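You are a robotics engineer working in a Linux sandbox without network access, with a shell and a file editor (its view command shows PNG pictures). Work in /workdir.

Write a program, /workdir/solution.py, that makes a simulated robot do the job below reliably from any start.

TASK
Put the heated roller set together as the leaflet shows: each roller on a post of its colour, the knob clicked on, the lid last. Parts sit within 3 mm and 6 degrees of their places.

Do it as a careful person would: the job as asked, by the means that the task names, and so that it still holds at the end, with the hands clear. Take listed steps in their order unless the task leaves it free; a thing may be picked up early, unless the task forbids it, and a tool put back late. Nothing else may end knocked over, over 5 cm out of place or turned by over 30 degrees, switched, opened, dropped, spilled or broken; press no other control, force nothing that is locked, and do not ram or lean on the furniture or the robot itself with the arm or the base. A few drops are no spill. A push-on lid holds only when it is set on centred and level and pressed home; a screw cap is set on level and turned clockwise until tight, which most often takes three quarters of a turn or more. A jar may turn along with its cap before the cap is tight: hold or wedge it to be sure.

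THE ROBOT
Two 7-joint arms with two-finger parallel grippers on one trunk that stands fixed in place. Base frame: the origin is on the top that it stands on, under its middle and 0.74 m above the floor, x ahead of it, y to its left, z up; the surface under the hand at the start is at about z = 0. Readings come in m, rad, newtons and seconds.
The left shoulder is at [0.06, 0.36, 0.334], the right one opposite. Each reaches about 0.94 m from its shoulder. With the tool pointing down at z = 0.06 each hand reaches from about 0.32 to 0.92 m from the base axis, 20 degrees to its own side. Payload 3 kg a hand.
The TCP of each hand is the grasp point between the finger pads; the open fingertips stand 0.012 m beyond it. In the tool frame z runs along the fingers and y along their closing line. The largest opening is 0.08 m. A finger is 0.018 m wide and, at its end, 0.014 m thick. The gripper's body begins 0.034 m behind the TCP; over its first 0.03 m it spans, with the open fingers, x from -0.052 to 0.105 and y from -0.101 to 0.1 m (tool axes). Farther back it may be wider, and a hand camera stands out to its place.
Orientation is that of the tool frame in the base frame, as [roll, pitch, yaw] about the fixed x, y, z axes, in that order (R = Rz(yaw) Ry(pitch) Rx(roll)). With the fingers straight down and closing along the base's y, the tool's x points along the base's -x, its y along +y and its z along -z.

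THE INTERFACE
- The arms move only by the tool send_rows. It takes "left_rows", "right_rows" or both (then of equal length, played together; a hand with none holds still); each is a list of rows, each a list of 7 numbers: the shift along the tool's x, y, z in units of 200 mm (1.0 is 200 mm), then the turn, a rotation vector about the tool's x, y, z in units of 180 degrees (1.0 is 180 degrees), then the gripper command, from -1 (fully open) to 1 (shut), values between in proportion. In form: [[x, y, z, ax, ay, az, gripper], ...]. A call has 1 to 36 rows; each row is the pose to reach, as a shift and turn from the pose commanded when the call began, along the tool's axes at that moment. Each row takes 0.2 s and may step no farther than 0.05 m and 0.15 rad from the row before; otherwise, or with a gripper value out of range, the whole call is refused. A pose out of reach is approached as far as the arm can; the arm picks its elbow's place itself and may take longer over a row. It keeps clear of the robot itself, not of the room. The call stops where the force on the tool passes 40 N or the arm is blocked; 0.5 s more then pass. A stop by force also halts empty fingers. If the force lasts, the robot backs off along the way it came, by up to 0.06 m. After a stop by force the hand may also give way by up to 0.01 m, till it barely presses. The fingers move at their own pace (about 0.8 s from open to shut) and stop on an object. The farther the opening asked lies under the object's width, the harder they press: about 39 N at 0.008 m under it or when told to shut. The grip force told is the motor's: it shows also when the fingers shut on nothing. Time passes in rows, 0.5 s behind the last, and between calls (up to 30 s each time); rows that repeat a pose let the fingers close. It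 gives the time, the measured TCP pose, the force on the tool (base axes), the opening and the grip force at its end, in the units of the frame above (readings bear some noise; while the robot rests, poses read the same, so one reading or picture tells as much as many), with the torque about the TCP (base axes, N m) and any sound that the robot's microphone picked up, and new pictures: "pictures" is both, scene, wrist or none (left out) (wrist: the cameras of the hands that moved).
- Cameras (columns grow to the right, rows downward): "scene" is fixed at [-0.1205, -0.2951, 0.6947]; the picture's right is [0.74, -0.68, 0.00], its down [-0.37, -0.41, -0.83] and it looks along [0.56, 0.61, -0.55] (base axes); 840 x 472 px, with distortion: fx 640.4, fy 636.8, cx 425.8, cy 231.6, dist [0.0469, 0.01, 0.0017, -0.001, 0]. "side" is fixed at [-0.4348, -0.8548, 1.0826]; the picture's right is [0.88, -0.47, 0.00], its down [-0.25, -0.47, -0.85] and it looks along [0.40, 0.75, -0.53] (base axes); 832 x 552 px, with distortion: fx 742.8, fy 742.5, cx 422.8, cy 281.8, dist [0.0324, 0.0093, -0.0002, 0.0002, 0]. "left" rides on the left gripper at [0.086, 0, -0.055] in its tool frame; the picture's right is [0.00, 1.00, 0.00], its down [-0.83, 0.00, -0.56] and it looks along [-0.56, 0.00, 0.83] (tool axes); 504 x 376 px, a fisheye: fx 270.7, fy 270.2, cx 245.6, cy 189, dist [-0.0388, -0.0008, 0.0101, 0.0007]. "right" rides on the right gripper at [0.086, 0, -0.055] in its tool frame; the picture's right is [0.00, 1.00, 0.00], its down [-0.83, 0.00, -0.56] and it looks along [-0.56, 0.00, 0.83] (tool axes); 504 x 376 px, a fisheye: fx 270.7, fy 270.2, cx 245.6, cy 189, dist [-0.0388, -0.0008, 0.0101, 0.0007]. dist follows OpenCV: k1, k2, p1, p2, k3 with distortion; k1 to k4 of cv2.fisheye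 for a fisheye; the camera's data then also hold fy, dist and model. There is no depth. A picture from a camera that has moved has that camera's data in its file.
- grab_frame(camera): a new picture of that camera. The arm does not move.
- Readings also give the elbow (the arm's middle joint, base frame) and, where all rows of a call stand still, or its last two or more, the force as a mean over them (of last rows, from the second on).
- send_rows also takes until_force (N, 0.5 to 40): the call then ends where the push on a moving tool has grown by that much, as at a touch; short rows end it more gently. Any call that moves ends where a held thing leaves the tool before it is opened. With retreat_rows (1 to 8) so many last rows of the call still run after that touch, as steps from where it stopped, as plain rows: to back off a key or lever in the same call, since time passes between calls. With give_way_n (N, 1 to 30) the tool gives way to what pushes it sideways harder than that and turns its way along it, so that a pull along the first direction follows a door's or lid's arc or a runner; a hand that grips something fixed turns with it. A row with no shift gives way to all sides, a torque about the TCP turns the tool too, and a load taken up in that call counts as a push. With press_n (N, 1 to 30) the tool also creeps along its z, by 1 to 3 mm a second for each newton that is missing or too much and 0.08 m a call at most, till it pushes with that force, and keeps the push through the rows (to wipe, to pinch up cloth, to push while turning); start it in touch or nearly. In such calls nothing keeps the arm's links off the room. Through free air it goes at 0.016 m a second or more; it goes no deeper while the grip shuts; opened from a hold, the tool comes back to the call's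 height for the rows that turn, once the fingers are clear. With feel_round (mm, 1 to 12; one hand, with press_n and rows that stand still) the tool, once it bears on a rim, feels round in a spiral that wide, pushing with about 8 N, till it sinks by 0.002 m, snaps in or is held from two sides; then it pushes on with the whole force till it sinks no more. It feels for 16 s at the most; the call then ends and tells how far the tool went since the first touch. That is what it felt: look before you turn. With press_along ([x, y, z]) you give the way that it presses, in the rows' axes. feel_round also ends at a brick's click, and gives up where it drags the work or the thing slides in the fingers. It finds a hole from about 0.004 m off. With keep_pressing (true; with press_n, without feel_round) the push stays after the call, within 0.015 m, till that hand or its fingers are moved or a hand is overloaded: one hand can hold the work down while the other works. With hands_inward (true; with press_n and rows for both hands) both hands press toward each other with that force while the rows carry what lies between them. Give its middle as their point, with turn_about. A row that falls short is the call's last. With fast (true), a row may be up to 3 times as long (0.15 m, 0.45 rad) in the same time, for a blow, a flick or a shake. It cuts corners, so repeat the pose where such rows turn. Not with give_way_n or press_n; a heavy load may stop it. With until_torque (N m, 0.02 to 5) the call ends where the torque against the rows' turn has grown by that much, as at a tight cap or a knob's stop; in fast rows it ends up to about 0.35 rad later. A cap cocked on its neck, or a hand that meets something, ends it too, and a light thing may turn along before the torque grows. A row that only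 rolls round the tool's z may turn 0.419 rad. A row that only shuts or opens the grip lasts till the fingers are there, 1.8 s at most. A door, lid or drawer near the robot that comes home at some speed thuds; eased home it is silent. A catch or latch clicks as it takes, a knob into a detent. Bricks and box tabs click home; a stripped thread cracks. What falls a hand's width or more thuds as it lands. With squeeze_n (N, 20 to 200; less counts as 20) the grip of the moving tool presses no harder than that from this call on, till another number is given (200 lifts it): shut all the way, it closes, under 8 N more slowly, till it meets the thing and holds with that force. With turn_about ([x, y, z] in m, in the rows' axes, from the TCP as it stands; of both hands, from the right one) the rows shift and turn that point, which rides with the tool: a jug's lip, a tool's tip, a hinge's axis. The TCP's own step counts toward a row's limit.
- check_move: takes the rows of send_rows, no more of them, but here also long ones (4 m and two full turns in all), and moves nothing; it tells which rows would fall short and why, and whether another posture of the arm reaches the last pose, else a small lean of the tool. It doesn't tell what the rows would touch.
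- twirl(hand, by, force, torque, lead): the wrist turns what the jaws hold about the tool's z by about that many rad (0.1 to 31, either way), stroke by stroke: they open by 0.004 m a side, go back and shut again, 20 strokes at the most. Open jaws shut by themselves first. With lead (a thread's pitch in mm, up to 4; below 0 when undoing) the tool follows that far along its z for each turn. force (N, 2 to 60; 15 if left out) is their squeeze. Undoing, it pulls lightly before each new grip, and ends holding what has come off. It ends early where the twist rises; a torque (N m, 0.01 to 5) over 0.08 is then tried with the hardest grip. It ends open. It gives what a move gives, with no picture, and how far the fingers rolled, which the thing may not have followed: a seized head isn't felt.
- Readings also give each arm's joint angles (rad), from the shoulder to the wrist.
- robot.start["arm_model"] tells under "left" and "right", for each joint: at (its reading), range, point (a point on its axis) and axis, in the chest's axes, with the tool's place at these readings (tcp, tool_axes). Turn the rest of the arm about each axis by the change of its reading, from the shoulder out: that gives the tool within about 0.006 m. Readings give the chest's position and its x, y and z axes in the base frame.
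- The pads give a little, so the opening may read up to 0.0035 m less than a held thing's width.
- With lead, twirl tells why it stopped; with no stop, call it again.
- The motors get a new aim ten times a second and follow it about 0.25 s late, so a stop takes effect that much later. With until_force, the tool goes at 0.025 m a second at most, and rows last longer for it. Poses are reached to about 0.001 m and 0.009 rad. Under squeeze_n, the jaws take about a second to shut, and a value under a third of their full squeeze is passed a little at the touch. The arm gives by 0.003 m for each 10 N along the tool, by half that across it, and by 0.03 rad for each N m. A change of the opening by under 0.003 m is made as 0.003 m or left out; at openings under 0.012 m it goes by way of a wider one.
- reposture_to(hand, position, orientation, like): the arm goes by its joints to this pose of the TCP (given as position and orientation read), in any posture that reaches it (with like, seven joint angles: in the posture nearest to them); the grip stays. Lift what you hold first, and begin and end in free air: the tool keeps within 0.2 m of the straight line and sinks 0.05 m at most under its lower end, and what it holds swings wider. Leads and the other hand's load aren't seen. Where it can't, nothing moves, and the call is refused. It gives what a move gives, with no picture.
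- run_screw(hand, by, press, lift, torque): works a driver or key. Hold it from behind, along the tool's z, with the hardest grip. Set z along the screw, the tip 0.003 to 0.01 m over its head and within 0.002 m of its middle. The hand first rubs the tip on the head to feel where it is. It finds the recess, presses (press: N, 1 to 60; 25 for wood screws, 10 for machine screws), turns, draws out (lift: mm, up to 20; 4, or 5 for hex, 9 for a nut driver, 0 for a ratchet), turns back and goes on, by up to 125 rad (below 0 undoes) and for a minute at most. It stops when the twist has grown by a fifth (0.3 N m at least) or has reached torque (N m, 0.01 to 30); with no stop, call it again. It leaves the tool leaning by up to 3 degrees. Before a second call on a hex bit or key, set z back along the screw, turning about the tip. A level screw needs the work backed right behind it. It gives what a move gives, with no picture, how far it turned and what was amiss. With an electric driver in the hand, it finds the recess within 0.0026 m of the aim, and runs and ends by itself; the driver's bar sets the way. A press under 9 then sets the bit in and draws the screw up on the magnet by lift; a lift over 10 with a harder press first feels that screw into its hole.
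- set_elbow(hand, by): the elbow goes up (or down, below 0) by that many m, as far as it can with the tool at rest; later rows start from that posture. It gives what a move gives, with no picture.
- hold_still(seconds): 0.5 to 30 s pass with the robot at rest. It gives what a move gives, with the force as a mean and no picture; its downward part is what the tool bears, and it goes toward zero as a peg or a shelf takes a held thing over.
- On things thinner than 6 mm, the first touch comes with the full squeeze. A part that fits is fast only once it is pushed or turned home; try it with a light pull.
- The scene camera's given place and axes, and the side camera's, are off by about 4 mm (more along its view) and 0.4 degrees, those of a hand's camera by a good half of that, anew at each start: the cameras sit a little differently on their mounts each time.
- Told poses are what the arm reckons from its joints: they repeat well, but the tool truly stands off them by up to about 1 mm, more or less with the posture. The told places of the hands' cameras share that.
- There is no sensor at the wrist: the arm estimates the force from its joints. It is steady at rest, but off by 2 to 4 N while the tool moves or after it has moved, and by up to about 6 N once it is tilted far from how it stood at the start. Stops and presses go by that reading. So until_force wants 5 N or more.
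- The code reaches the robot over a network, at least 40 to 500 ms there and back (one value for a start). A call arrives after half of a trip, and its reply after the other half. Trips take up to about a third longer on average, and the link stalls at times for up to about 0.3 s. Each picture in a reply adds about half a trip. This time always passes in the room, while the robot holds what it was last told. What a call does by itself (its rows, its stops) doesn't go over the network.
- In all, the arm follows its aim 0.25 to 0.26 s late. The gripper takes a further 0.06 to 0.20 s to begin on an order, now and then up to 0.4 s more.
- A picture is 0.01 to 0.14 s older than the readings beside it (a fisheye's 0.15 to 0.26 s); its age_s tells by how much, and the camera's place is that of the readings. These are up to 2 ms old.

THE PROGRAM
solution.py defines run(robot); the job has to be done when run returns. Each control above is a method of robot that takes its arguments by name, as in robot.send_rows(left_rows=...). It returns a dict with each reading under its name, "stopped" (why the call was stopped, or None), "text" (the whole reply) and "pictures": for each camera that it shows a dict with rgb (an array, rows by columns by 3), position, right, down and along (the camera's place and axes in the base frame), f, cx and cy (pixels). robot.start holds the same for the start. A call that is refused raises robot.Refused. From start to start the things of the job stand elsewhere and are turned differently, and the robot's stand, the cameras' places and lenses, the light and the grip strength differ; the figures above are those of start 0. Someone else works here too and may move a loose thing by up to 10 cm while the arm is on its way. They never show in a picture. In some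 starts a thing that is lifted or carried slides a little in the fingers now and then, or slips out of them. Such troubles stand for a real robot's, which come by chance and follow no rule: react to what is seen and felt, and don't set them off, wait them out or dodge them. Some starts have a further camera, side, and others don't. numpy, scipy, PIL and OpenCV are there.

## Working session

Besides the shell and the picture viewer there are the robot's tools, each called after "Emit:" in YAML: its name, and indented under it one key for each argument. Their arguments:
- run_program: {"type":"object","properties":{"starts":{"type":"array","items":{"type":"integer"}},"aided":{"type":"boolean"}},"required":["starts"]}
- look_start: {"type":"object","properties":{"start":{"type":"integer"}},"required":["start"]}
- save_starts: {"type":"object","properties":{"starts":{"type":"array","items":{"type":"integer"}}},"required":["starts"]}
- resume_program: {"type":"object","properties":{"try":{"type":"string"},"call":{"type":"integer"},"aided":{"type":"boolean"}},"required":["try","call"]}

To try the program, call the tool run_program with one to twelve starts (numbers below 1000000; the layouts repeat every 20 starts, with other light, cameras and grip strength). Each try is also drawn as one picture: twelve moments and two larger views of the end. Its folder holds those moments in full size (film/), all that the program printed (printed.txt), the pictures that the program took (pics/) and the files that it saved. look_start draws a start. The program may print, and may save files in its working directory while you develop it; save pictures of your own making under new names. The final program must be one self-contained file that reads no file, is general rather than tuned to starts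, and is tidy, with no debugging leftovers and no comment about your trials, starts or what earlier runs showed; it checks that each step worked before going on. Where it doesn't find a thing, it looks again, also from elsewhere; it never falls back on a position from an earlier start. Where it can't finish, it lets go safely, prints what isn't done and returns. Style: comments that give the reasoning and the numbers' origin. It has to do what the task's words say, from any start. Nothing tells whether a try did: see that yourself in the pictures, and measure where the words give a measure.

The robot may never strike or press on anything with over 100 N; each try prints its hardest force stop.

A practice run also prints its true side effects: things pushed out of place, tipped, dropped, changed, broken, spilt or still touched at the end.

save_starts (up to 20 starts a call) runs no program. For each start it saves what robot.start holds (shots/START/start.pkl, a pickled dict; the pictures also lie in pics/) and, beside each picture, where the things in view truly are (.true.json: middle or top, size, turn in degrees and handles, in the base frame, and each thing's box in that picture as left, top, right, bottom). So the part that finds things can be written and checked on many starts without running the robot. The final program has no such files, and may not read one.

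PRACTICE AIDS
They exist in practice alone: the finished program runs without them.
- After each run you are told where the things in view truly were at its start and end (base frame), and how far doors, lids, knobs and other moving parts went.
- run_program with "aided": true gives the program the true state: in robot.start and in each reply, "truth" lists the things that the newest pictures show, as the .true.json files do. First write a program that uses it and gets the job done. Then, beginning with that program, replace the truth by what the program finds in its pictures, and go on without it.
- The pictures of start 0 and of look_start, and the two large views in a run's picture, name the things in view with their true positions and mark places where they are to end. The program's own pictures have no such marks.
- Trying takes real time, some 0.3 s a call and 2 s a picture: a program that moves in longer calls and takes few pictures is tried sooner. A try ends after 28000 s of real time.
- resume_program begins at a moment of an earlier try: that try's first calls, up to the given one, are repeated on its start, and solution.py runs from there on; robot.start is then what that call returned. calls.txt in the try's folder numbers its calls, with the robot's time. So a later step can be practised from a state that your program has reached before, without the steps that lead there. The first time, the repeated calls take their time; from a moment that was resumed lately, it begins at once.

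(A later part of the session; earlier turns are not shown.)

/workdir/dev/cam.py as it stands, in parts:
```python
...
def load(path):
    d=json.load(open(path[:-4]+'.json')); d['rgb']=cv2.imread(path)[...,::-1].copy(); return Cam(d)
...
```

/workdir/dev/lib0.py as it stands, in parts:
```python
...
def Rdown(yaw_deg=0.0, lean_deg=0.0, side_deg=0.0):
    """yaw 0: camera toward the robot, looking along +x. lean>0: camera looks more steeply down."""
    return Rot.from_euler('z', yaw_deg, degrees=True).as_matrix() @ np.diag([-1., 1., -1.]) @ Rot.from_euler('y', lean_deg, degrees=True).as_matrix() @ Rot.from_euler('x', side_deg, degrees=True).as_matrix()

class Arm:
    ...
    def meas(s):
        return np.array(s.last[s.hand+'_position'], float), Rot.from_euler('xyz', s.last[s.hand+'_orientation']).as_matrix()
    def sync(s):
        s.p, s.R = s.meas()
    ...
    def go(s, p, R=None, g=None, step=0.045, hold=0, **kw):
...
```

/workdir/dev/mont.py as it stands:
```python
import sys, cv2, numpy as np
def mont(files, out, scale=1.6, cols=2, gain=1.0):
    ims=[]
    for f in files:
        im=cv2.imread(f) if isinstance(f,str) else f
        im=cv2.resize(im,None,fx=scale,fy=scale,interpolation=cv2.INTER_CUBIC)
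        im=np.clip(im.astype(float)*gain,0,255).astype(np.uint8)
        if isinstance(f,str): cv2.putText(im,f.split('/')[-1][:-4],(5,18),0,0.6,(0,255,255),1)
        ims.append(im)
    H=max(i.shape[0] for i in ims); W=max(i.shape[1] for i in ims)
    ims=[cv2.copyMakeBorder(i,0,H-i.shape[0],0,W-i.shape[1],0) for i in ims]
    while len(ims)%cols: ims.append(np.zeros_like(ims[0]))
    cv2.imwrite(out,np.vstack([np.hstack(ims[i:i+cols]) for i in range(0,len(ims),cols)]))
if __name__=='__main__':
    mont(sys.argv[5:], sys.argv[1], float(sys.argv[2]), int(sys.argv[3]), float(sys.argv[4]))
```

View /workdir/tmp/a.png

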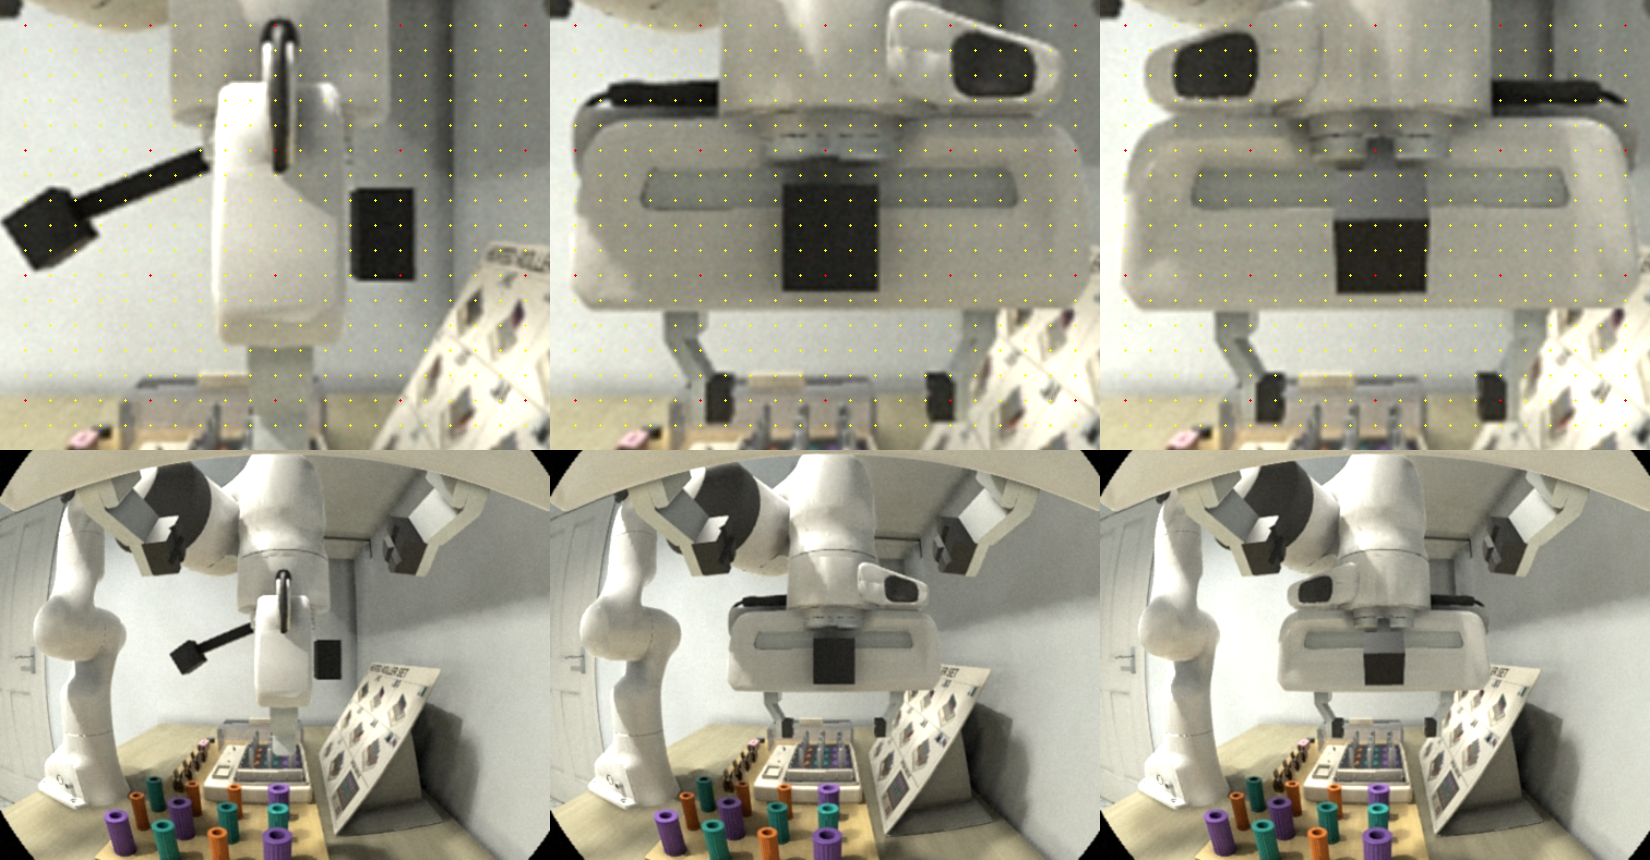

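```bash
cd /workdir/dev; cat lib0.py - > ../solution.py <<'EOF'

def G(w): return float(np.clip(1-2*w/0.08,-1,1))
def run(robot):
    a = Arm(robot); b = Arm(robot, 'right')
    b.go([0.45,-0.25,0.30], Rdown())
    o=np.array([-0.001,-0.0004,0.0006])
    def txt(r): print('   TXT', ' | '.join(l for l in r['text'].split('\n') if not l.startswith(('right','chest','left_j','left_el','left_or'))))
    def job(name,p,yaw,w,q,yaw2,zc,pre,force=8,press=0):
        print('=====',name)
        p=np.array(p)+o; q=np.array(q)+o
        a.go([a.p[0],a.p[1],zc]); a.go([p[0],p[1],zc],Rdown(yaw),G(w+0.012))
        a.go(p+[0,0,0.04],hold=1,pictures='wrist')
        a.go(p,step=0.01)
        txt(a.go(p,g=1.0,pictures='wrist'))
        a.go([p[0],p[1],zc],step=0.03)
        a.go([q[0],q[1],zc],Rdown(yaw2),step=0.03)
        txt(a.go(q+[0,0,pre],step=0.02,hold=1,pictures='wrist'))
        txt(a.go(q-[0,0,0.004],step=0.003,until_force=force,pictures='wrist')); a.sync()
        if press:
            txt(a.go(a.p,hold=10,press_n=press,pictures='wrist')); a.sync()
        txt(a.go(a.p,g=G(w+0.004),hold=3))
        a.go(a.p+[0,0,0.04],step=0.02,hold=1,pictures='wrist')
    a.go([0.40,0.42,0.25], Rdown())
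    job('purple',(0.441,0.32,0.067),0,0.036,(0.465,0.447,0.107),45,0.19,0.056)
    job('clip',(0.24,0.59,0.057),90,0.020,(0.379,0.3995,0.097),0,0.18,0.026)
    job('knob',(0.220,0.765,0.024),0,0.027,(0.328,0.575,0.064),0,0.16,0.014,press=25)
    job('pins',(0.220,0.680,0.031),90,0.024,(0.328,0.425,0.071),90,0.16,0.014)
    job('lid',(0.385,0.727,0.099),0,0.014,(0.424,0.495,0.139),-90,0.23,0.02)
    a.go([0.40,0.50,0.25],Rdown(),pictures='wrist')
EOF
```

```text
(no output)
```

Emit:
run_program:
  starts: [6]

```text
start 6: the program ran to its end; ended at 117 s after 59 calls; force stops 2, the hardest at 58 N; side effects: none; picture: runs/006_start6/film.png
truly, at the start (base frame, m): large heated roller middle [0.225, 0.182, 0.043], turned -90.0 degrees; large heated roller middle [0.297, 0.251, 0.043], turned -90.0 degrees; large heated roller middle [0.441, 0.32, 0.043], turned -90.0 degrees; large heated roller middle [0.441, 0.182, 0.043], turned -90.0 degrees; medium heated roller middle [0.225, 0.32, 0.043], turned -90.0 degrees; medium heated roller middle [0.297, 0.182, 0.043], turned -90.0 degrees; medium heated roller middle [0.369, 0.251, 0.043], turned -90.0 degrees; medium heated roller middle [0.441, 0.251, 0.043], turned -90.0 degrees; small heated roller middle [0.225, 0.251, 0.043], turned -90.0 degrees; small heated roller middle [0.297, 0.32, 0.043], turned -90.0 degrees; small heated roller middle [0.369, 0.32, 0.043], turned -90.0 degrees; small heated roller middle [0.369, 0.182, 0.043], turned -90.0 degrees; claw clip middle [0.24, 0.59, 0.035], turned -90.0 degrees; claw clip middle [0.24, 0.53, 0.035], turned -90.0 degrees; claw clip middle [0.24, 0.47, 0.035], turned -90.0 degrees; claw clip middle [0.24, 0.41, 0.035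], turned -90.0 degrees
truly, at the end (base frame, m): large heated roller middle [0.225, 0.182, 0.043], turned -90.0 degrees; large heated roller middle [0.297, 0.251, 0.043], turned -90.0 degrees; large heated roller middle [0.412, 0.33, 0.043], turned -90.0 degrees; large heated roller middle [0.441, 0.182, 0.043], turned -90.0 degrees; medium heated roller middle [0.225, 0.32, 0.043], turned -90.0 degrees; medium heated roller middle [0.297, 0.182, 0.043], turned -90.0 degrees; medium heated roller middle [0.369, 0.251, 0.043], turned -90.0 degrees; medium heated roller middle [0.441, 0.251, 0.043], turned -90.0 degrees; small heated roller middle [0.225, 0.251, 0.043], turned -90.0 degrees; small heated roller middle [0.297, 0.32, 0.043], turned -90.0 degrees; small heated roller middle [0.369, 0.32, 0.043], turned -90.0 degrees; small heated roller middle [0.369, 0.182, 0.043], turned -90.0 degrees; claw clip middle [0.24, 0.59, 0.035], turned -90.0 degrees; claw clip middle [0.24, 0.53, 0.035], turned -90.0 degrees; claw clip middle [0.24, 0.47, 0.035], turned -90.0 degrees; claw clip middle [0.24, 0.41, 0.035], turned -90.0 degrees
-0.5  7.6] [-0.4  -0.21 -0.1 ] F [1.0, 0.1, -0.1] w 0.0159 q [-1.155, -0.131, 0.845, 2.761, 0.232, 0.478, -2.096] stopped in row 8 (left hand): the force on the tool changed by as much as was asked; the commanded pose now lies on the row's line, as far along as the tool got
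clock: 109.5
left_position: [0.4238, 0.4941, 0.1432]
left_orientation: [3.138, 0.007, 1.569]
left_contact_force: [1.0, 0.1, -0.1]
left_ft_torque: [0.13, 0.13, 0.2]
left_width: 0.0159
left_grasp_force: 33.5
left_joint angles: [-1.155, -0.131, 0.845, 2.761, 0.232, 0.478, -2.096]
left_elbow: [0.122, 0.3471, 0.6539]
right_position: [0.45, -0.2497, 0.2995]
right_orientation: [-3.142, 0.0, 3.14]
right_contact_force: [-0.3, 0.2, -0.4]
right_ft_torque: [0.06, -0.14, -0.02]
right_width: 0.08
right_grasp_force: 0.1
right_joint angles: [0.351, -0.396, -0.073, 2.571, -0.033, 0.965, 0.304]
right_elbow: [0.019, -0.3811, 0.6571]
left joints allow a turn about the tool's z of: [1.571, -4.712]
chest position: [-0.0001, -0.0002, 0.3338]
chest axes: [[1.0, 0.0, 0.0], [0.0, 1.0, 0.0], [0.0, 0.0, 1.0]]
stops so far: 2, the hardest at 58 N
stopped in row 8 (left hand): the force on the tool changed by as much as was asked; the commanded pose now lies on the row's line, as far along as the tool got
   TXT clock: 109.5 | left_position: [0.4238, 0.4941, 0.1432] | left_contact_force: [1.0, 0.1, -0.1] | left_ft_torque: [0.13, 0.13, 0.2] | left_width: 0.0159 | left_grasp_force: 33.5 | left joints allow a turn about the tool's z of: [1.571, -4.712] | stops so far: 2, the hardest at 58 N | stopped in row 8 (left hand): the force on the tool changed by as much as was asked; the commanded pose now lies on the row's line, as far along as the tool got
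go [0.4238 0.4941 0.1432] err [-0.9  0.2 -0.3] [ 0.52  0.11 -0.  ] F [-0.7, -0.6, 1.3] w 0.0177 q [-1.159, -0.134, 0.848, 2.766, 0.22, 0.473, -2.082] None
   TXT clock: 111.1 | left_position: [0.4229, 0.4943, 0.1429] | left_contact_force: [-0.7, -0.6, 1.3] | left_mean force: [-0.3, -0.82, 1.25] | left_ft_torque: [0.19, -0.01, 0.06] | left_width: 0.0177 | left_grasp_force: 0.1 | left joints allow a turn about the tool's z of: [1.571, -4.712] | stops so far: 2, the hardest at 58 N
go [0.4238 0.4941 0.1832] err [-1.4  0.4 -0.6] [ 0.52  0.11 -0.  ] F [-0.5, -1.8, 0.5] w 0.0177 q [-1.07, -0.284, 0.77, 2.747, 0.339, 0.628, -2.171] None
go [0.4  0.5  0.25] err [-1.1 -0.1 -0.6] [0.26 0.11 0.03] F [-0.2, -1.2, 1.3] w 0.0177 q [-1.264, -0.67, 0.899, 2.717, 0.618, 0.979, -0.86] None
```

```bash
cd /workdir; grep -E '^(go|=====|   TXT)' runs/006_start6/printed.txt | sed -E 's/ q \[[^]]*\]//; s/left joints allow[^|]*\|//; s/the commanded pose now.*//; s/left_//g; s/\| ft_torque[^|]*//' | cut -c1-330; cd runs/006_start6/pics; python3 /workdir/dev/mont.py /workdir/tmp/a.png 0.68 5 1.3 $(ls *left.png | tail -n +2)
```

```text
go [ 0.45 -0.25  0.3 ] err [ 0.  -0.1 -0.3] [ 0.21 -0.11  0.02] F [0.3, 0.4, 0.1] w 0.08 None
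go [0.4  0.42 0.25] err [-0.1 -0.5  0.3] [0.03 0.11 0.09] F [-0.3, -0.9, 1.3] w 0.08 None
===== purple
go [0.4  0.42 0.19] err [ 0.2 -0.1  0.5] [-0.09  0.   -0.03] F [-1.9, -0.2, 1.3] w 0.08 None
go [0.44   0.3196 0.19  ] err [ 0.3 -0.6 -0.5] [ 0.03  0.11 -0.03] F [-0.1, -1.0, 0.9] w 0.0481 None
go [0.44   0.3196 0.1076] err [-0.2 -0.4 -0.3] [ 0.03 -0.   -0.03] F [0.0, -0.8, 2.0] w 0.0481 None
go [0.44   0.3196 0.0676] err [-0.2  0.2 -0.4] [ 0.03 -0.   -0.03] F [-0.6, -0.9, 1.9] w 0.0481 None
go [0.44   0.3196 0.0676] err [-0.2  0.2 -0.3] [ 0.03 -0.   -0.03] F [-0.5, -1.0, 2.0] w 0.0 None
   TXT clock: 10.5 | position: [0.4398, 0.3198, 0.0673] | contact_force: [-0.5, -1.0, 2.0] | mean force: [-0.51, -0.9, 1.89] | width: 0.0 | grasp_force: 26.8 | left joints allow a turn about the tool's z of: [4.538, -2.793]
go [0.44   0.3196 0.19  ] err [-0.5 -0.1  0. ] [-0.09  0.   -0.03] F [-1.2, -1.6, 0.5] w 0.0 None
go [0.464  0.4466 0.19  ] err [-0.4  0.5 -0.1] [-0.02  0.31  0.41] F [-1.8, -0.2, 1.8] w 0.0 None
go [0.464  0.4466 0.1636] err [-0.7 -0.1  0.3] [0.1  0.27 0.18] F [0.1, -0.7, 1.3] w 0.0 None
   TXT clock: 15.5 | position: [0.4633, 0.4465, 0.1639] | contact_force: [0.1, -0.7, 1.3] | width: 0.0 | grasp_force: 27.1 | left joints allow a turn about the tool's z of: [4.189, -1.571]
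go [0.464  0.4466 0.1036] err [-0.4 -0.1 10.2] [0.1  0.27 0.18] F [-1.0, -0.8, 2.0] w 0.0 stopped in row 19 (left hand): the force on the tool changed by as much as was asked; 
   TXT clock: 20.1 | position: [0.4636, 0.4465, 0.1138] | contact_force: [-1.0, -0.8, 2.0] | width: 0.0 | grasp_force: 26.4 |  stopped in row 19 (left hand): the force on the tool changed by as much as was asked; 
go [0.4636 0.4465 0.1138] err [-0.1  0.   0. ] [0. 0. 0.] F [-1.2, -1.0, 1.3] w 0.04 None
   TXT clock: 22.1 | position: [0.4635, 0.4465, 0.1138] | contact_force: [-1.2, -1.0, 1.3] | mean force: [-1.22, -0.9, 1.36] | width: 0.04 | grasp_force: 0.2 | left joints allow a turn about the tool's z of: [4.189, -1.396]
go [0.4636 0.4465 0.1538] err [-0.3 -0.1  0. ] [-0.04 -0.04  0.  ] F [-0.4, -0.8, 0.5] w 0.04 None
===== clip
go [0.4636 0.4465 0.18  ] err [-0.3  0.2 -0.2] [-0.04 -0.04  0.  ] F [-0.6, -0.8, 1.2] w 0.04 None
go [0.239  0.5896 0.18  ] err [ 0.4  0.4 -1.5] [-0.   -0.32 -0.18] F [0.7, -1.1, 1.7] w 0.032 None
go [0.239  0.5896 0.0976] err [ 0.5  0.7 -1.5] [-0.11 -0.09 -0.3 ] F [-1.5, -1.1, 0.3] w 0.032 None
go [0.239  0.5896 0.0576] err [ 0.8  0.4 15.1] [-0.   -0.21 -0.18] F [-0.3, 0.2, 0.2] w 0.032 None
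go [0.239  0.5896 0.0576] err [ 0.8  0.4 15. ] [-0.   -0.09 -0.18] F [-0.4, 0.2, 0.1] w 0.0 None
   TXT clock: 30.8 | position: [0.2398, 0.59, 0.0726] | contact_force: [-0.4, 0.2, 0.1] | mean force: [-0.41, 0.28, 0.21] | width: 0.0 | grasp_force: 26.7 | left joints allow a turn about the tool's z of: [0.873, -1.222]
go [0.239  0.5896 0.18  ] err [ 0.9  1.3 15. ] [-0.23 -0.32 -0.3 ] F [-0.2, 0.2, 0.6] w 0.0 None
go [0.378  0.3991 0.18  ] err [-0.2  0.9 15.7] [ 0.09 -0.23 -0.21] F [0.0, 0.1, 1.5] w 0.0 None
go [0.378  0.3991 0.1236] err [-0.3  1.1 15.5] [-0.09 -0.29 -0.21] F [0.3, -0.4, 2.4] w 0.0 None
   TXT clock: 38.8 | position: [0.3777, 0.4002, 0.1391] | contact_force: [0.3, -0.4, 2.4] | width: 0.0 | grasp_force: 26.6 | left joints allow a turn about the tool's z of: [3.142, -2.094]
go [0.378  0.3991 0.0936] err [ 0.2  0.  16.1] [-0.09 -0.4  -0.21] F [0.5, -1.0, 0.8] w 0.0 None
   TXT clock: 42.3 | position: [0.3782, 0.3991, 0.1097] | contact_force: [0.5, -1.0, 0.8] | width: 0.0 | grasp_force: 26.8 | left joints allow a turn about the tool's z of: [1.745, -1.92]
go [0.3782 0.3991 0.1097] err [ 0.   0.1 -0.1] [0. 0. 0.] F [0.4, -1.0, 0.8] w 0.0239 None
   TXT clock: 44.1 | position: [0.3782, 0.3992, 0.1096] | contact_force: [0.4, -1.0, 0.8] | mean force: [0.4, -1.09, 0.71] | width: 0.0239 | grasp_force: 0.1 | left joints allow a turn about the tool's z of: [1.745, -1.92]
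go [0.3782 0.3991 0.1497] err [0.4 0.4 0. ] [0. 0. 0.] F [0.5, -0.7, 1.1] w 0.0239 None
===== knob
go [0.3782 0.3991 0.16  ] err [-0.4  0.1  0.1] [0.   0.11 0.  ] F [-0.1, -0.2, 0.9] w 0.0239 None
go [0.219  0.7646 0.16  ] err [-0.9 -0.1 -0.1] [-0.26 -0.11  0.03] F [-0.1, -2.3, -0.1] w 0.0391 None
go [0.219  0.7646 0.0646] err [-0.1 -0.1 -0.3] [0.03 0.23 0.03] F [-0.2, 0.2, 0.7] w 0.0391 None
go [0.219  0.7646 0.0246] err [ 1.5  1.1 11.1] [ 0.66 -2.64 -0.19] F [-2.8, -5.0, 30.6] w 0.0391 None
go [0.219  0.7646 0.0246] err [ 1.4  1.2 11.2] [ 0.66 -2.52 -0.25] F [-3.2, -4.0, 31.6] w 0.0242 None
   TXT clock: 53.6 | position: [0.2204, 0.7658, 0.0358] | contact_force: [-3.2, -4.0, 31.6] | mean force: [-3.15, -4.07, 31.77] | width: 0.0242 | grasp_force: 33.9 | left joints allow a turn about the tool's z of: [3.316, -2.793]
go [0.219  0.7646 0.16  ] err [-0.2 -0.5  0.5] [0.02 0.29 0.09] F [-1.4, -0.3, 2.1] w 0.0239 None
go [0.327  0.5746 0.16  ] err [-0.5  1.4  0.4] [0.02 0.29 0.09] F [-0.6, -0.5, 1.6] w 0.0239 None
go [0.327  0.5746 0.0786] err [0.1 0.9 0.4] [ 0.09  0.29 -0.02] F [-0.6, -1.2, 4.5] w 0.0239 None
   TXT clock: 60.4 | position: [0.3271, 0.5755, 0.079] | contact_force: [-0.6, -1.2, 4.5] | width: 0.0239 | grasp_force: 33.7 | left joints allow a turn about the tool's z of: [3.84, -2.618]
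go [0.327  0.5746 0.0606] err [ 1.2  0.6 17.9] [ 0.09  0.11 -0.02] F [2.6, -1.2, 3.9] w 0.0237 stopped in row 3 (left hand): the force on the tool changed by as much as was asked; 
   TXT clock: 61.7 | position: [0.3282, 0.5752, 0.0785] | contact_force: [2.6, -1.2, 3.9] | width: 0.0237 | grasp_force: 34.6 |  stopped in row 3 (left hand): the force on the tool changed by as much as was asked; 
go [0.3282 0.5752 0.0785] err [ 0.6  0.3 -2.1] [ 0.11 -0.23  0.06] F [3.6, -2.7, 25.2] w 0.0237 None
   TXT clock: 64.7 | position: [0.3288, 0.5755, 0.0764] | contact_force: [3.6, -2.7, 25.2] | mean force: [3.73, -2.75, 23.93] | width: 0.0237 | grasp_force: 34.6 |  heard: snap
go [0.3288 0.5755 0.0764] err [-0.1 -0.1  0. ] [-0.11  0.11 -0.  ] F [0.9, -0.4, 2.3] w 0.0308 None
   TXT clock: 67.0 | position: [0.3287, 0.5754, 0.0764] | contact_force: [0.9, -0.4, 2.3] | mean force: [0.84, -0.44, 2.58] | width: 0.0308 | grasp_force: 0.1 | left joints allow a turn about the tool's z of: [3.84, -2.443]
go [0.3288 0.5755 0.1164] err [-1.6 -0.9 -4.2] [-0.11  0.11 -0.  ] F [-0.4, -0.4, 2.8] w 0.0308 None
===== pins
go [0.3288 0.5755 0.16  ] err [-0.7  0.  -4.5] [-0.11 -0.   -0.  ] F [0.6, 0.6, 0.4] w 0.0308 None
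go [0.219  0.6796 0.16  ] err [-1.3 -0.3 -4.8] [-0.29  0.21 -0.01] F [-0.3, -0.8, 1.1] w 0.0359 None
go [0.219  0.6796 0.0716] err [-1.1 -1.1 -4.6] [-0.11  0.21  0.1 ] F [-0.5, 0.1, 2.6] w 0.0359 None
go [0.219  0.6796 0.0316] err [-1.5 -1.  18.9] [ 0.11 -0.38 -0.07] F [-0.7, -1.7, 0.8] w 0.0359 stopped in row 4 (left hand): the force on the tool passed its limit at 58 N (the readings are from after the stop); the commanded pose is now the measured one
go [0.219  0.6796 0.0316] err [-0.7  0.3 17.3] [ 0.57 -1.32 -0.24] F [-0.4, -1.6, 5.9] w 0.0354 stopped in row 1 (left hand): the force on the tool passed its limit at 47 N (the readings are from after the stop); the commanded pose is now the measured one
   TXT clock: 77.7 | position: [0.2183, 0.6799, 0.0489] | contact_force: [-0.4, -1.6, 5.9] | width: 0.0354 | grasp_force: 0.1 |  stops so far: 2, the hardest at 58 N | stopped in row 1 (left hand): the force on the tool passed its limit at 47 N (the readings are from after the stop); the commanded pose is now the measured one
go [0.219  0.6796 0.16  ] err [ 0.6 -0.4  0.3] [-0.11  0.23  0.  ] F [-0.1, 0.2, 0.3] w 0.0 None
go [0.327  0.4246 0.16  ] err [ 0.5 -0.5  0.3] [0.11 0.38 0.16] F [0.4, 0.8, 1.0] w 0.0 None
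go [0.327  0.4246 0.0856] err [ 0.3  0.2 -0.2] [-0.    0.38  0.16] F [-0.4, -0.2, 0.8] w 0.0 None
   TXT clock: 85.9 | position: [0.3273, 0.4248, 0.0854] | contact_force: [-0.4, -0.2, 0.8] | width: 0.0 | grasp_force: 26.6 |  stops so far: 2, the hardest at 58 N
go [0.327  0.4246 0.0676] err [ 0.5 -0.1  5.6] [-0.12  0.38  0.22] F [-0.3, 0.4, 2.2] w 0.0 stopped in row 7 (left hand): the force on the tool changed by as much as was asked; 
   TXT clock: 88.0 | position: [0.3275, 0.4245, 0.0732] | contact_force: [-0.3, 0.4, 2.2] | width: 0.0 | grasp_force: 26.5 |  stops so far: 2, the hardest at 58 N | stopped in row 7 (left hand): the force on the tool changed by as much as was asked; 
go [0.3275 0.4245 0.0732] err [0.1 0.  0.2] [ 0.   -0.06  0.  ] F [0.6, -2.4, 2.6] w 0.0281 None
   TXT clock: 90.0 | position: [0.3276, 0.4245, 0.0734] | contact_force: [0.6, -2.4, 2.6] | mean force: [-0.29, -1.75, 2.91] | width: 0.0281 | grasp_force: 0.3 |  stops so far: 2, the hardest at 58 N
go [0.3275 0.4245 0.1132] err [-0.1  0.2 -0.3] [ 0.11  0.06 -0.  ] F [-0.8, -1.4, 0.1] w 0.0281 None
===== lid
go [0.3275 0.4245 0.23  ] err [-0.4 -0.7  0.4] [ 0.11 -0.06 -0.06] F [0.4, -0.7, 2.1] w 0.0281 None
go [0.384  0.7266 0.23  ] err [-0.1  0.2  0.6] [ 0.03 -0.11 -0.32] F [-1.8, -0.9, 1.7] w 0.0251 None
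go [0.384  0.7266 0.1396] err [ 0.5 -0.2 -0.4] [ 0.03 -0.   -0.21] F [0.8, 0.1, 0.1] w 0.0251 None
go [0.384  0.7266 0.0996] err [ 0.9 -0.3 -0.1] [ 0.03 -0.   -0.21] F [-0.2, -0.1, 1.3] w 0.0251 None
go [0.384  0.7266 0.0996] err [ 0.8 -0.3 -0.2] [-0.09  0.   -0.21] F [-1.2, -0.1, 1.5] w 0.0159 None
   TXT clock: 100.4 | position: [0.3848, 0.7263, 0.0994] | contact_force: [-1.2, -0.1, 1.5] | mean force: [-0.59, 0.52, 1.57] | width: 0.0159 | grasp_force: 33.6 |  stops so far: 2, the hardest at 58 N
go [0.384  0.7266 0.23  ] err [ 0.6 -0.7  0.2] [ 0.03 -0.11 -0.21] F [0.5, -0.1, 0.1] w 0.0159 None
go [0.423  0.4946 0.23  ] err [-0.6 -0.5  0.1] [ 0.    0.32 -0.16] F [0.9, 0.0, -2.0] w 0.0159 None
go [0.423  0.4946 0.1596] err [-0.3 -0.8 -0.1] [-0.   -0.32 -0.1 ] F [-0.5, 0.1, -1.6] w 0.0159 None
   TXT clock: 107.0 | position: [0.4227, 0.4938, 0.1595] | contact_force: [-0.5, 0.1, -1.6] | width: 0.0159 | grasp_force: 33.4 |  stops so far: 2, the hardest at 58 N
go [0.423  0.4946 0.1356] err [ 0.8 -0.5  7.6] [-0.4  -0.21 -0.1 ] F [1.0, 0.1, -0.1] w 0.0159 stopped in row 8 (left hand): the force on the tool changed by as much as was asked; 
   TXT clock: 109.5 | position: [0.4238, 0.4941, 0.1432] | contact_force: [1.0, 0.1, -0.1] | width: 0.0159 | grasp_force: 33.5 |  stops so far: 2, the hardest at 58 N | stopped in row 8 (left hand): the force on the tool changed by as much as was asked; 
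go [0.4238 0.4941 0.1432] err [-0.9  0.2 -0.3] [ 0.52  0.11 -0.  ] F [-0.7, -0.6, 1.3] w 0.0177 None
   TXT clock: 111.1 | position: [0.4229, 0.4943, 0.1429] | contact_force: [-0.7, -0.6, 1.3] | mean force: [-0.3, -0.82, 1.25] | width: 0.0177 | grasp_force: 0.1 |  stops so far: 2, the hardest at 58 N
go [0.4238 0.4941 0.1832] err [-1.4  0.4 -0.6] [ 0.52  0.11 -0.  ] F [-0.5, -1.8, 0.5] w 0.0177 None
go [0.4  0.5  0.25] err [-1.1 -0.1 -0.6] [0.26 0.11 0.03] F [-0.2, -1.2, 1.3] w 0.0177 None
```

View /workdir/tmp/a.png

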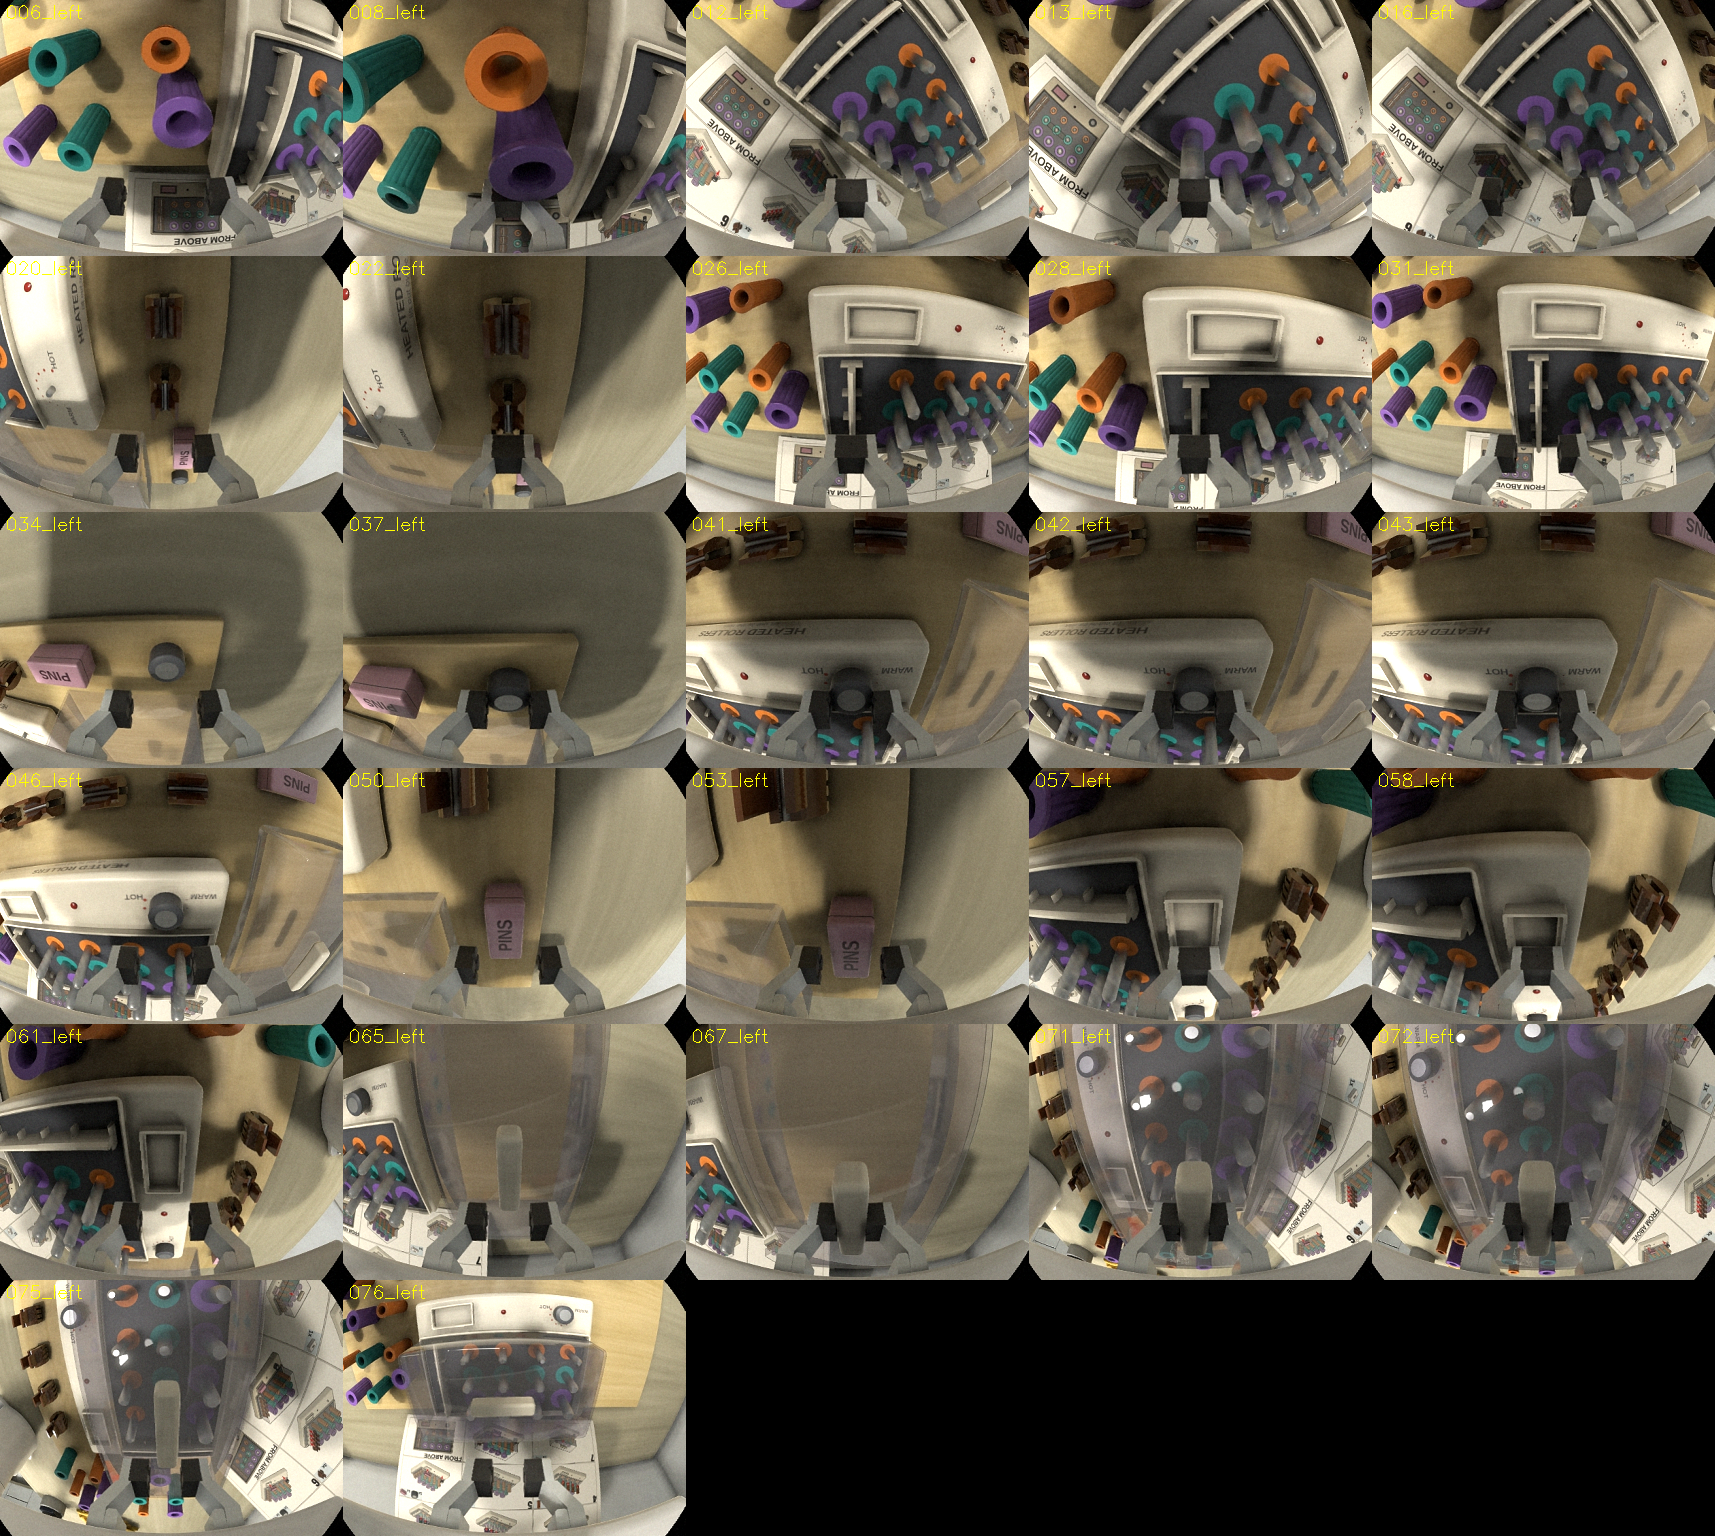

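```bash
cd /workdir; grep -E '^go \[0.239' runs/006_start6/printed.txt | cut -c1-200; cat > tmp/t11.py <<'EOF'
import sys; sys.path.insert(0,'/workdir/dev')
from geo import *
from mont import mont
m=np.load('/workdir/tmp/m6.npy')
D='/workdir/runs/006_start6/pics/%03d_left.png'
mont([cv2.imread(D%76)[20:290,70:430],cv2.imread(D%75)[0:330,70:430]],'/workdir/tmp/a.png',2.4,2,1.3)
EOF
python3 tmp/t11.py; ls runs/006_start6/film
```

```text
go [0.239  0.5896 0.18  ] err [ 0.4  0.4 -1.5] [-0.   -0.32 -0.18] F [0.7, -1.1, 1.7] w 0.032 q [-0.564, -0.567, -0.464, 3.033, -0.394, 0.663, 0.922] None
go [0.239  0.5896 0.0976] err [ 0.5  0.7 -1.5] [-0.11 -0.09 -0.3 ] F [-1.5, -1.1, 0.3] w 0.032 q [-0.206, -0.19, -0.887, 3.03, -0.564, 0.274, 1.03] None
go [0.239  0.5896 0.0576] err [ 0.8  0.4 15.1] [-0.   -0.21 -0.18] F [-0.3, 0.2, 0.2] w 0.032 q [0.33, -0.049, -1.354, 3.032, -0.356, 0.127, 0.899] None
go [0.239  0.5896 0.0576] err [ 0.8  0.4 15. ] [-0.   -0.09 -0.18] F [-0.4, 0.2, 0.1] w 0.0 q [0.33, -0.047, -1.351, 3.032, -0.354, 0.127, 0.897] None
go [0.239  0.5896 0.18  ] err [ 0.9  1.3 15. ] [-0.23 -0.32 -0.3 ] F [-0.2, 0.2, 0.6] w 0.0 q [-0.234, -0.773, -0.855, 2.981, -0.744, 0.881, 1.173] None
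00_0s.png
01_12s.png
02_20s.png
03_33s.png
04_44s.png
05_58s.png
06_65s.png
07_75s.png
08_90s.png
09_102s.png
10_109s.png
11_117s.png
```

View /workdir/tmp/a.png

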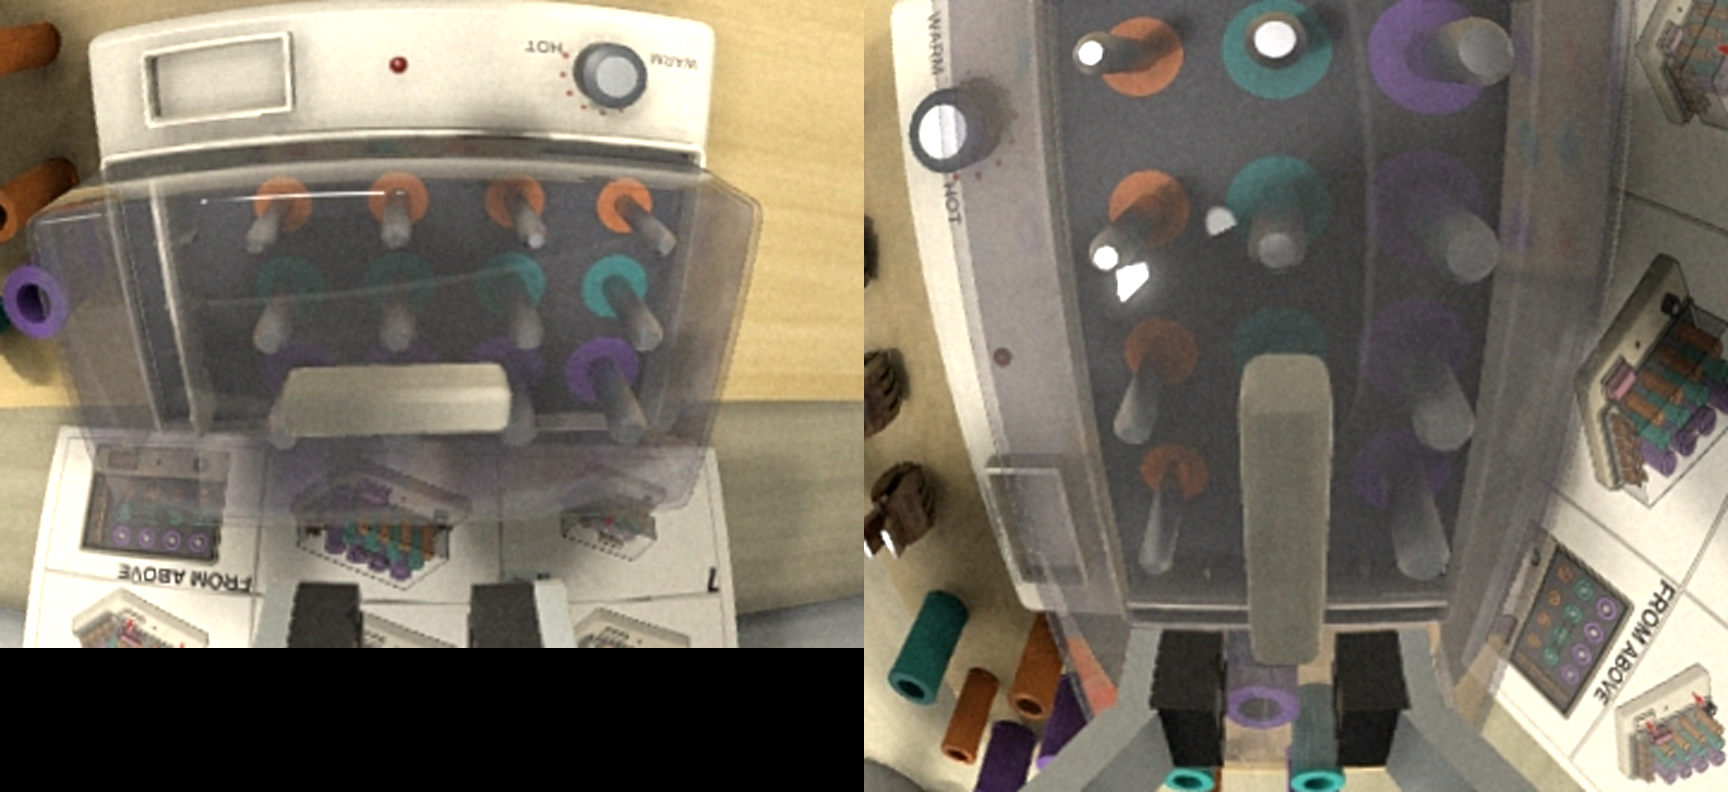

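```bash
cd /workdir/dev; cat lib0.py - > ../solution.py <<'EOF'

def G(w): return float(np.clip(1-2*w/0.08,-1,1))
def reach(p,R):
    z=R[:,2]; v=np.array([.06,.36,.334])-(p-0.207*z); ax=v@z
    return np.hypot(ax,np.linalg.norm(v-ax*z)-0.088)
def run(robot):
    a = Arm(robot); b = Arm(robot, 'right')
    b.go([0.45,-0.25,0.30], Rdown())
    def go(*x,**k):
        r=a.go(*x,**k)
        if np.linalg.norm(a.meas()[0]-a.p)>0.002:
            print('SHORT', r['text'].split('chest axes')[1]); a.sync()
        if 'heard' in r['text']: print('HEARD',r['text'].split('heard')[1])
        return r
    def near(r,name,p):
        T=[t for t in r.get('truth',[]) if t['name'].startswith(name)]
        if not T: print('no truth', r.get('truth')); return None
        return min(T,key=lambda t:np.linalg.norm(np.array(t['centre'])-p))
    if a.p[1]>0.7: go([0.36,0.62,0.30], Rdown())
    go([0.40,0.42,0.25], Rdown())
    jobs=[('large',.036,.465,45,[(.441,.32),(.441,.182),(.297,.251),(.225,.182)]),('medium',.030,.422,38,[(.369,.251),(.441,.251),(.297,.182)]),('small',.024,.384,0,[(.369,.32),(.369,.182),(.297,.32)])]
    for name,w,px,yaw2,L in jobs:
        for k,xy in enumerate(L):
            print('=====',name,xy)
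            p=np.array([*xy,0.069]); zc=0.19
            for it in range(3):
                az=np.degrees(np.arctan2(p[1]-.36,p[0]-.06))
                for lean in range(0,45,5):
                    R=Rdown(az,lean)
                    if min(reach(p+[0,0,h],R) for h in (0,.04,.08,.12))>0.222: break
                if it==0: go([a.p[0],a.p[1],zc]); go([p[0],p[1],zc],R,G(w+0.012))
                r=go([p[0],p[1],0.11],R,hold=1,pictures='wrist')
                t=near(r,name,p-[0,0,.026]); d=np.array(t['centre'])-p; p[:2]=t['centre'][:2]
                if np.linalg.norm(d[:2])<0.002: break
                print('EVENT moved',name,xy,t['centre'],t['tilt'])
            go(p,step=0.015); r=go(p,g=1.0)
            print('lean',lean,'width',r['left_width'],r['left_grasp_force'])
            q=np.array([px,0.588-0.047*k,0.109])
            def held(r,tag):
                t=near(r,name,a.meas()[0]-[0,0,.026]); d=(np.array(t['centre'])-a.meas()[0]+[0,0,.026])*1000
                print('EVENT' if np.abs(d).max()>2.5 or t['tilt']>2 else 'held',tag,name,xy,np.round(d,1),t['tilt'],r['left_width'])
                return np.abs(d).max()<15
            if not held(go([p[0],p[1],zc],step=0.03,pictures='wrist'),'lift'): go(a.p,g=-1); continue
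            go([q[0],q[1],zc],Rdown(yaw2,lean),step=0.03)
            if not held(go(q+[0,0,.058],step=0.02,hold=1,pictures='wrist'),'hover'): go(a.p,g=-1); continue
            if k==0:
                for it in range(3):
                    go(a.p+(q+[0,0,.058]-a.meas()[0])); print('   servo',np.round((a.meas()[0]-q-[0,0,.058])*1000,1))
            go([a.p[0],a.p[1],q[2]-0.004],step=0.005,until_force=8); print('stop z',a.meas()[0][2]); a.sync()
            go(a.p,g=G(w+0.004))
            r=go(a.p+[0,0,0.04],step=0.02,pictures='wrist')
            t=near(r,name,q-[0,0,.026]); print('placed',name,t['centre'],t['tilt'])
EOF
```

```text
(no output)
```

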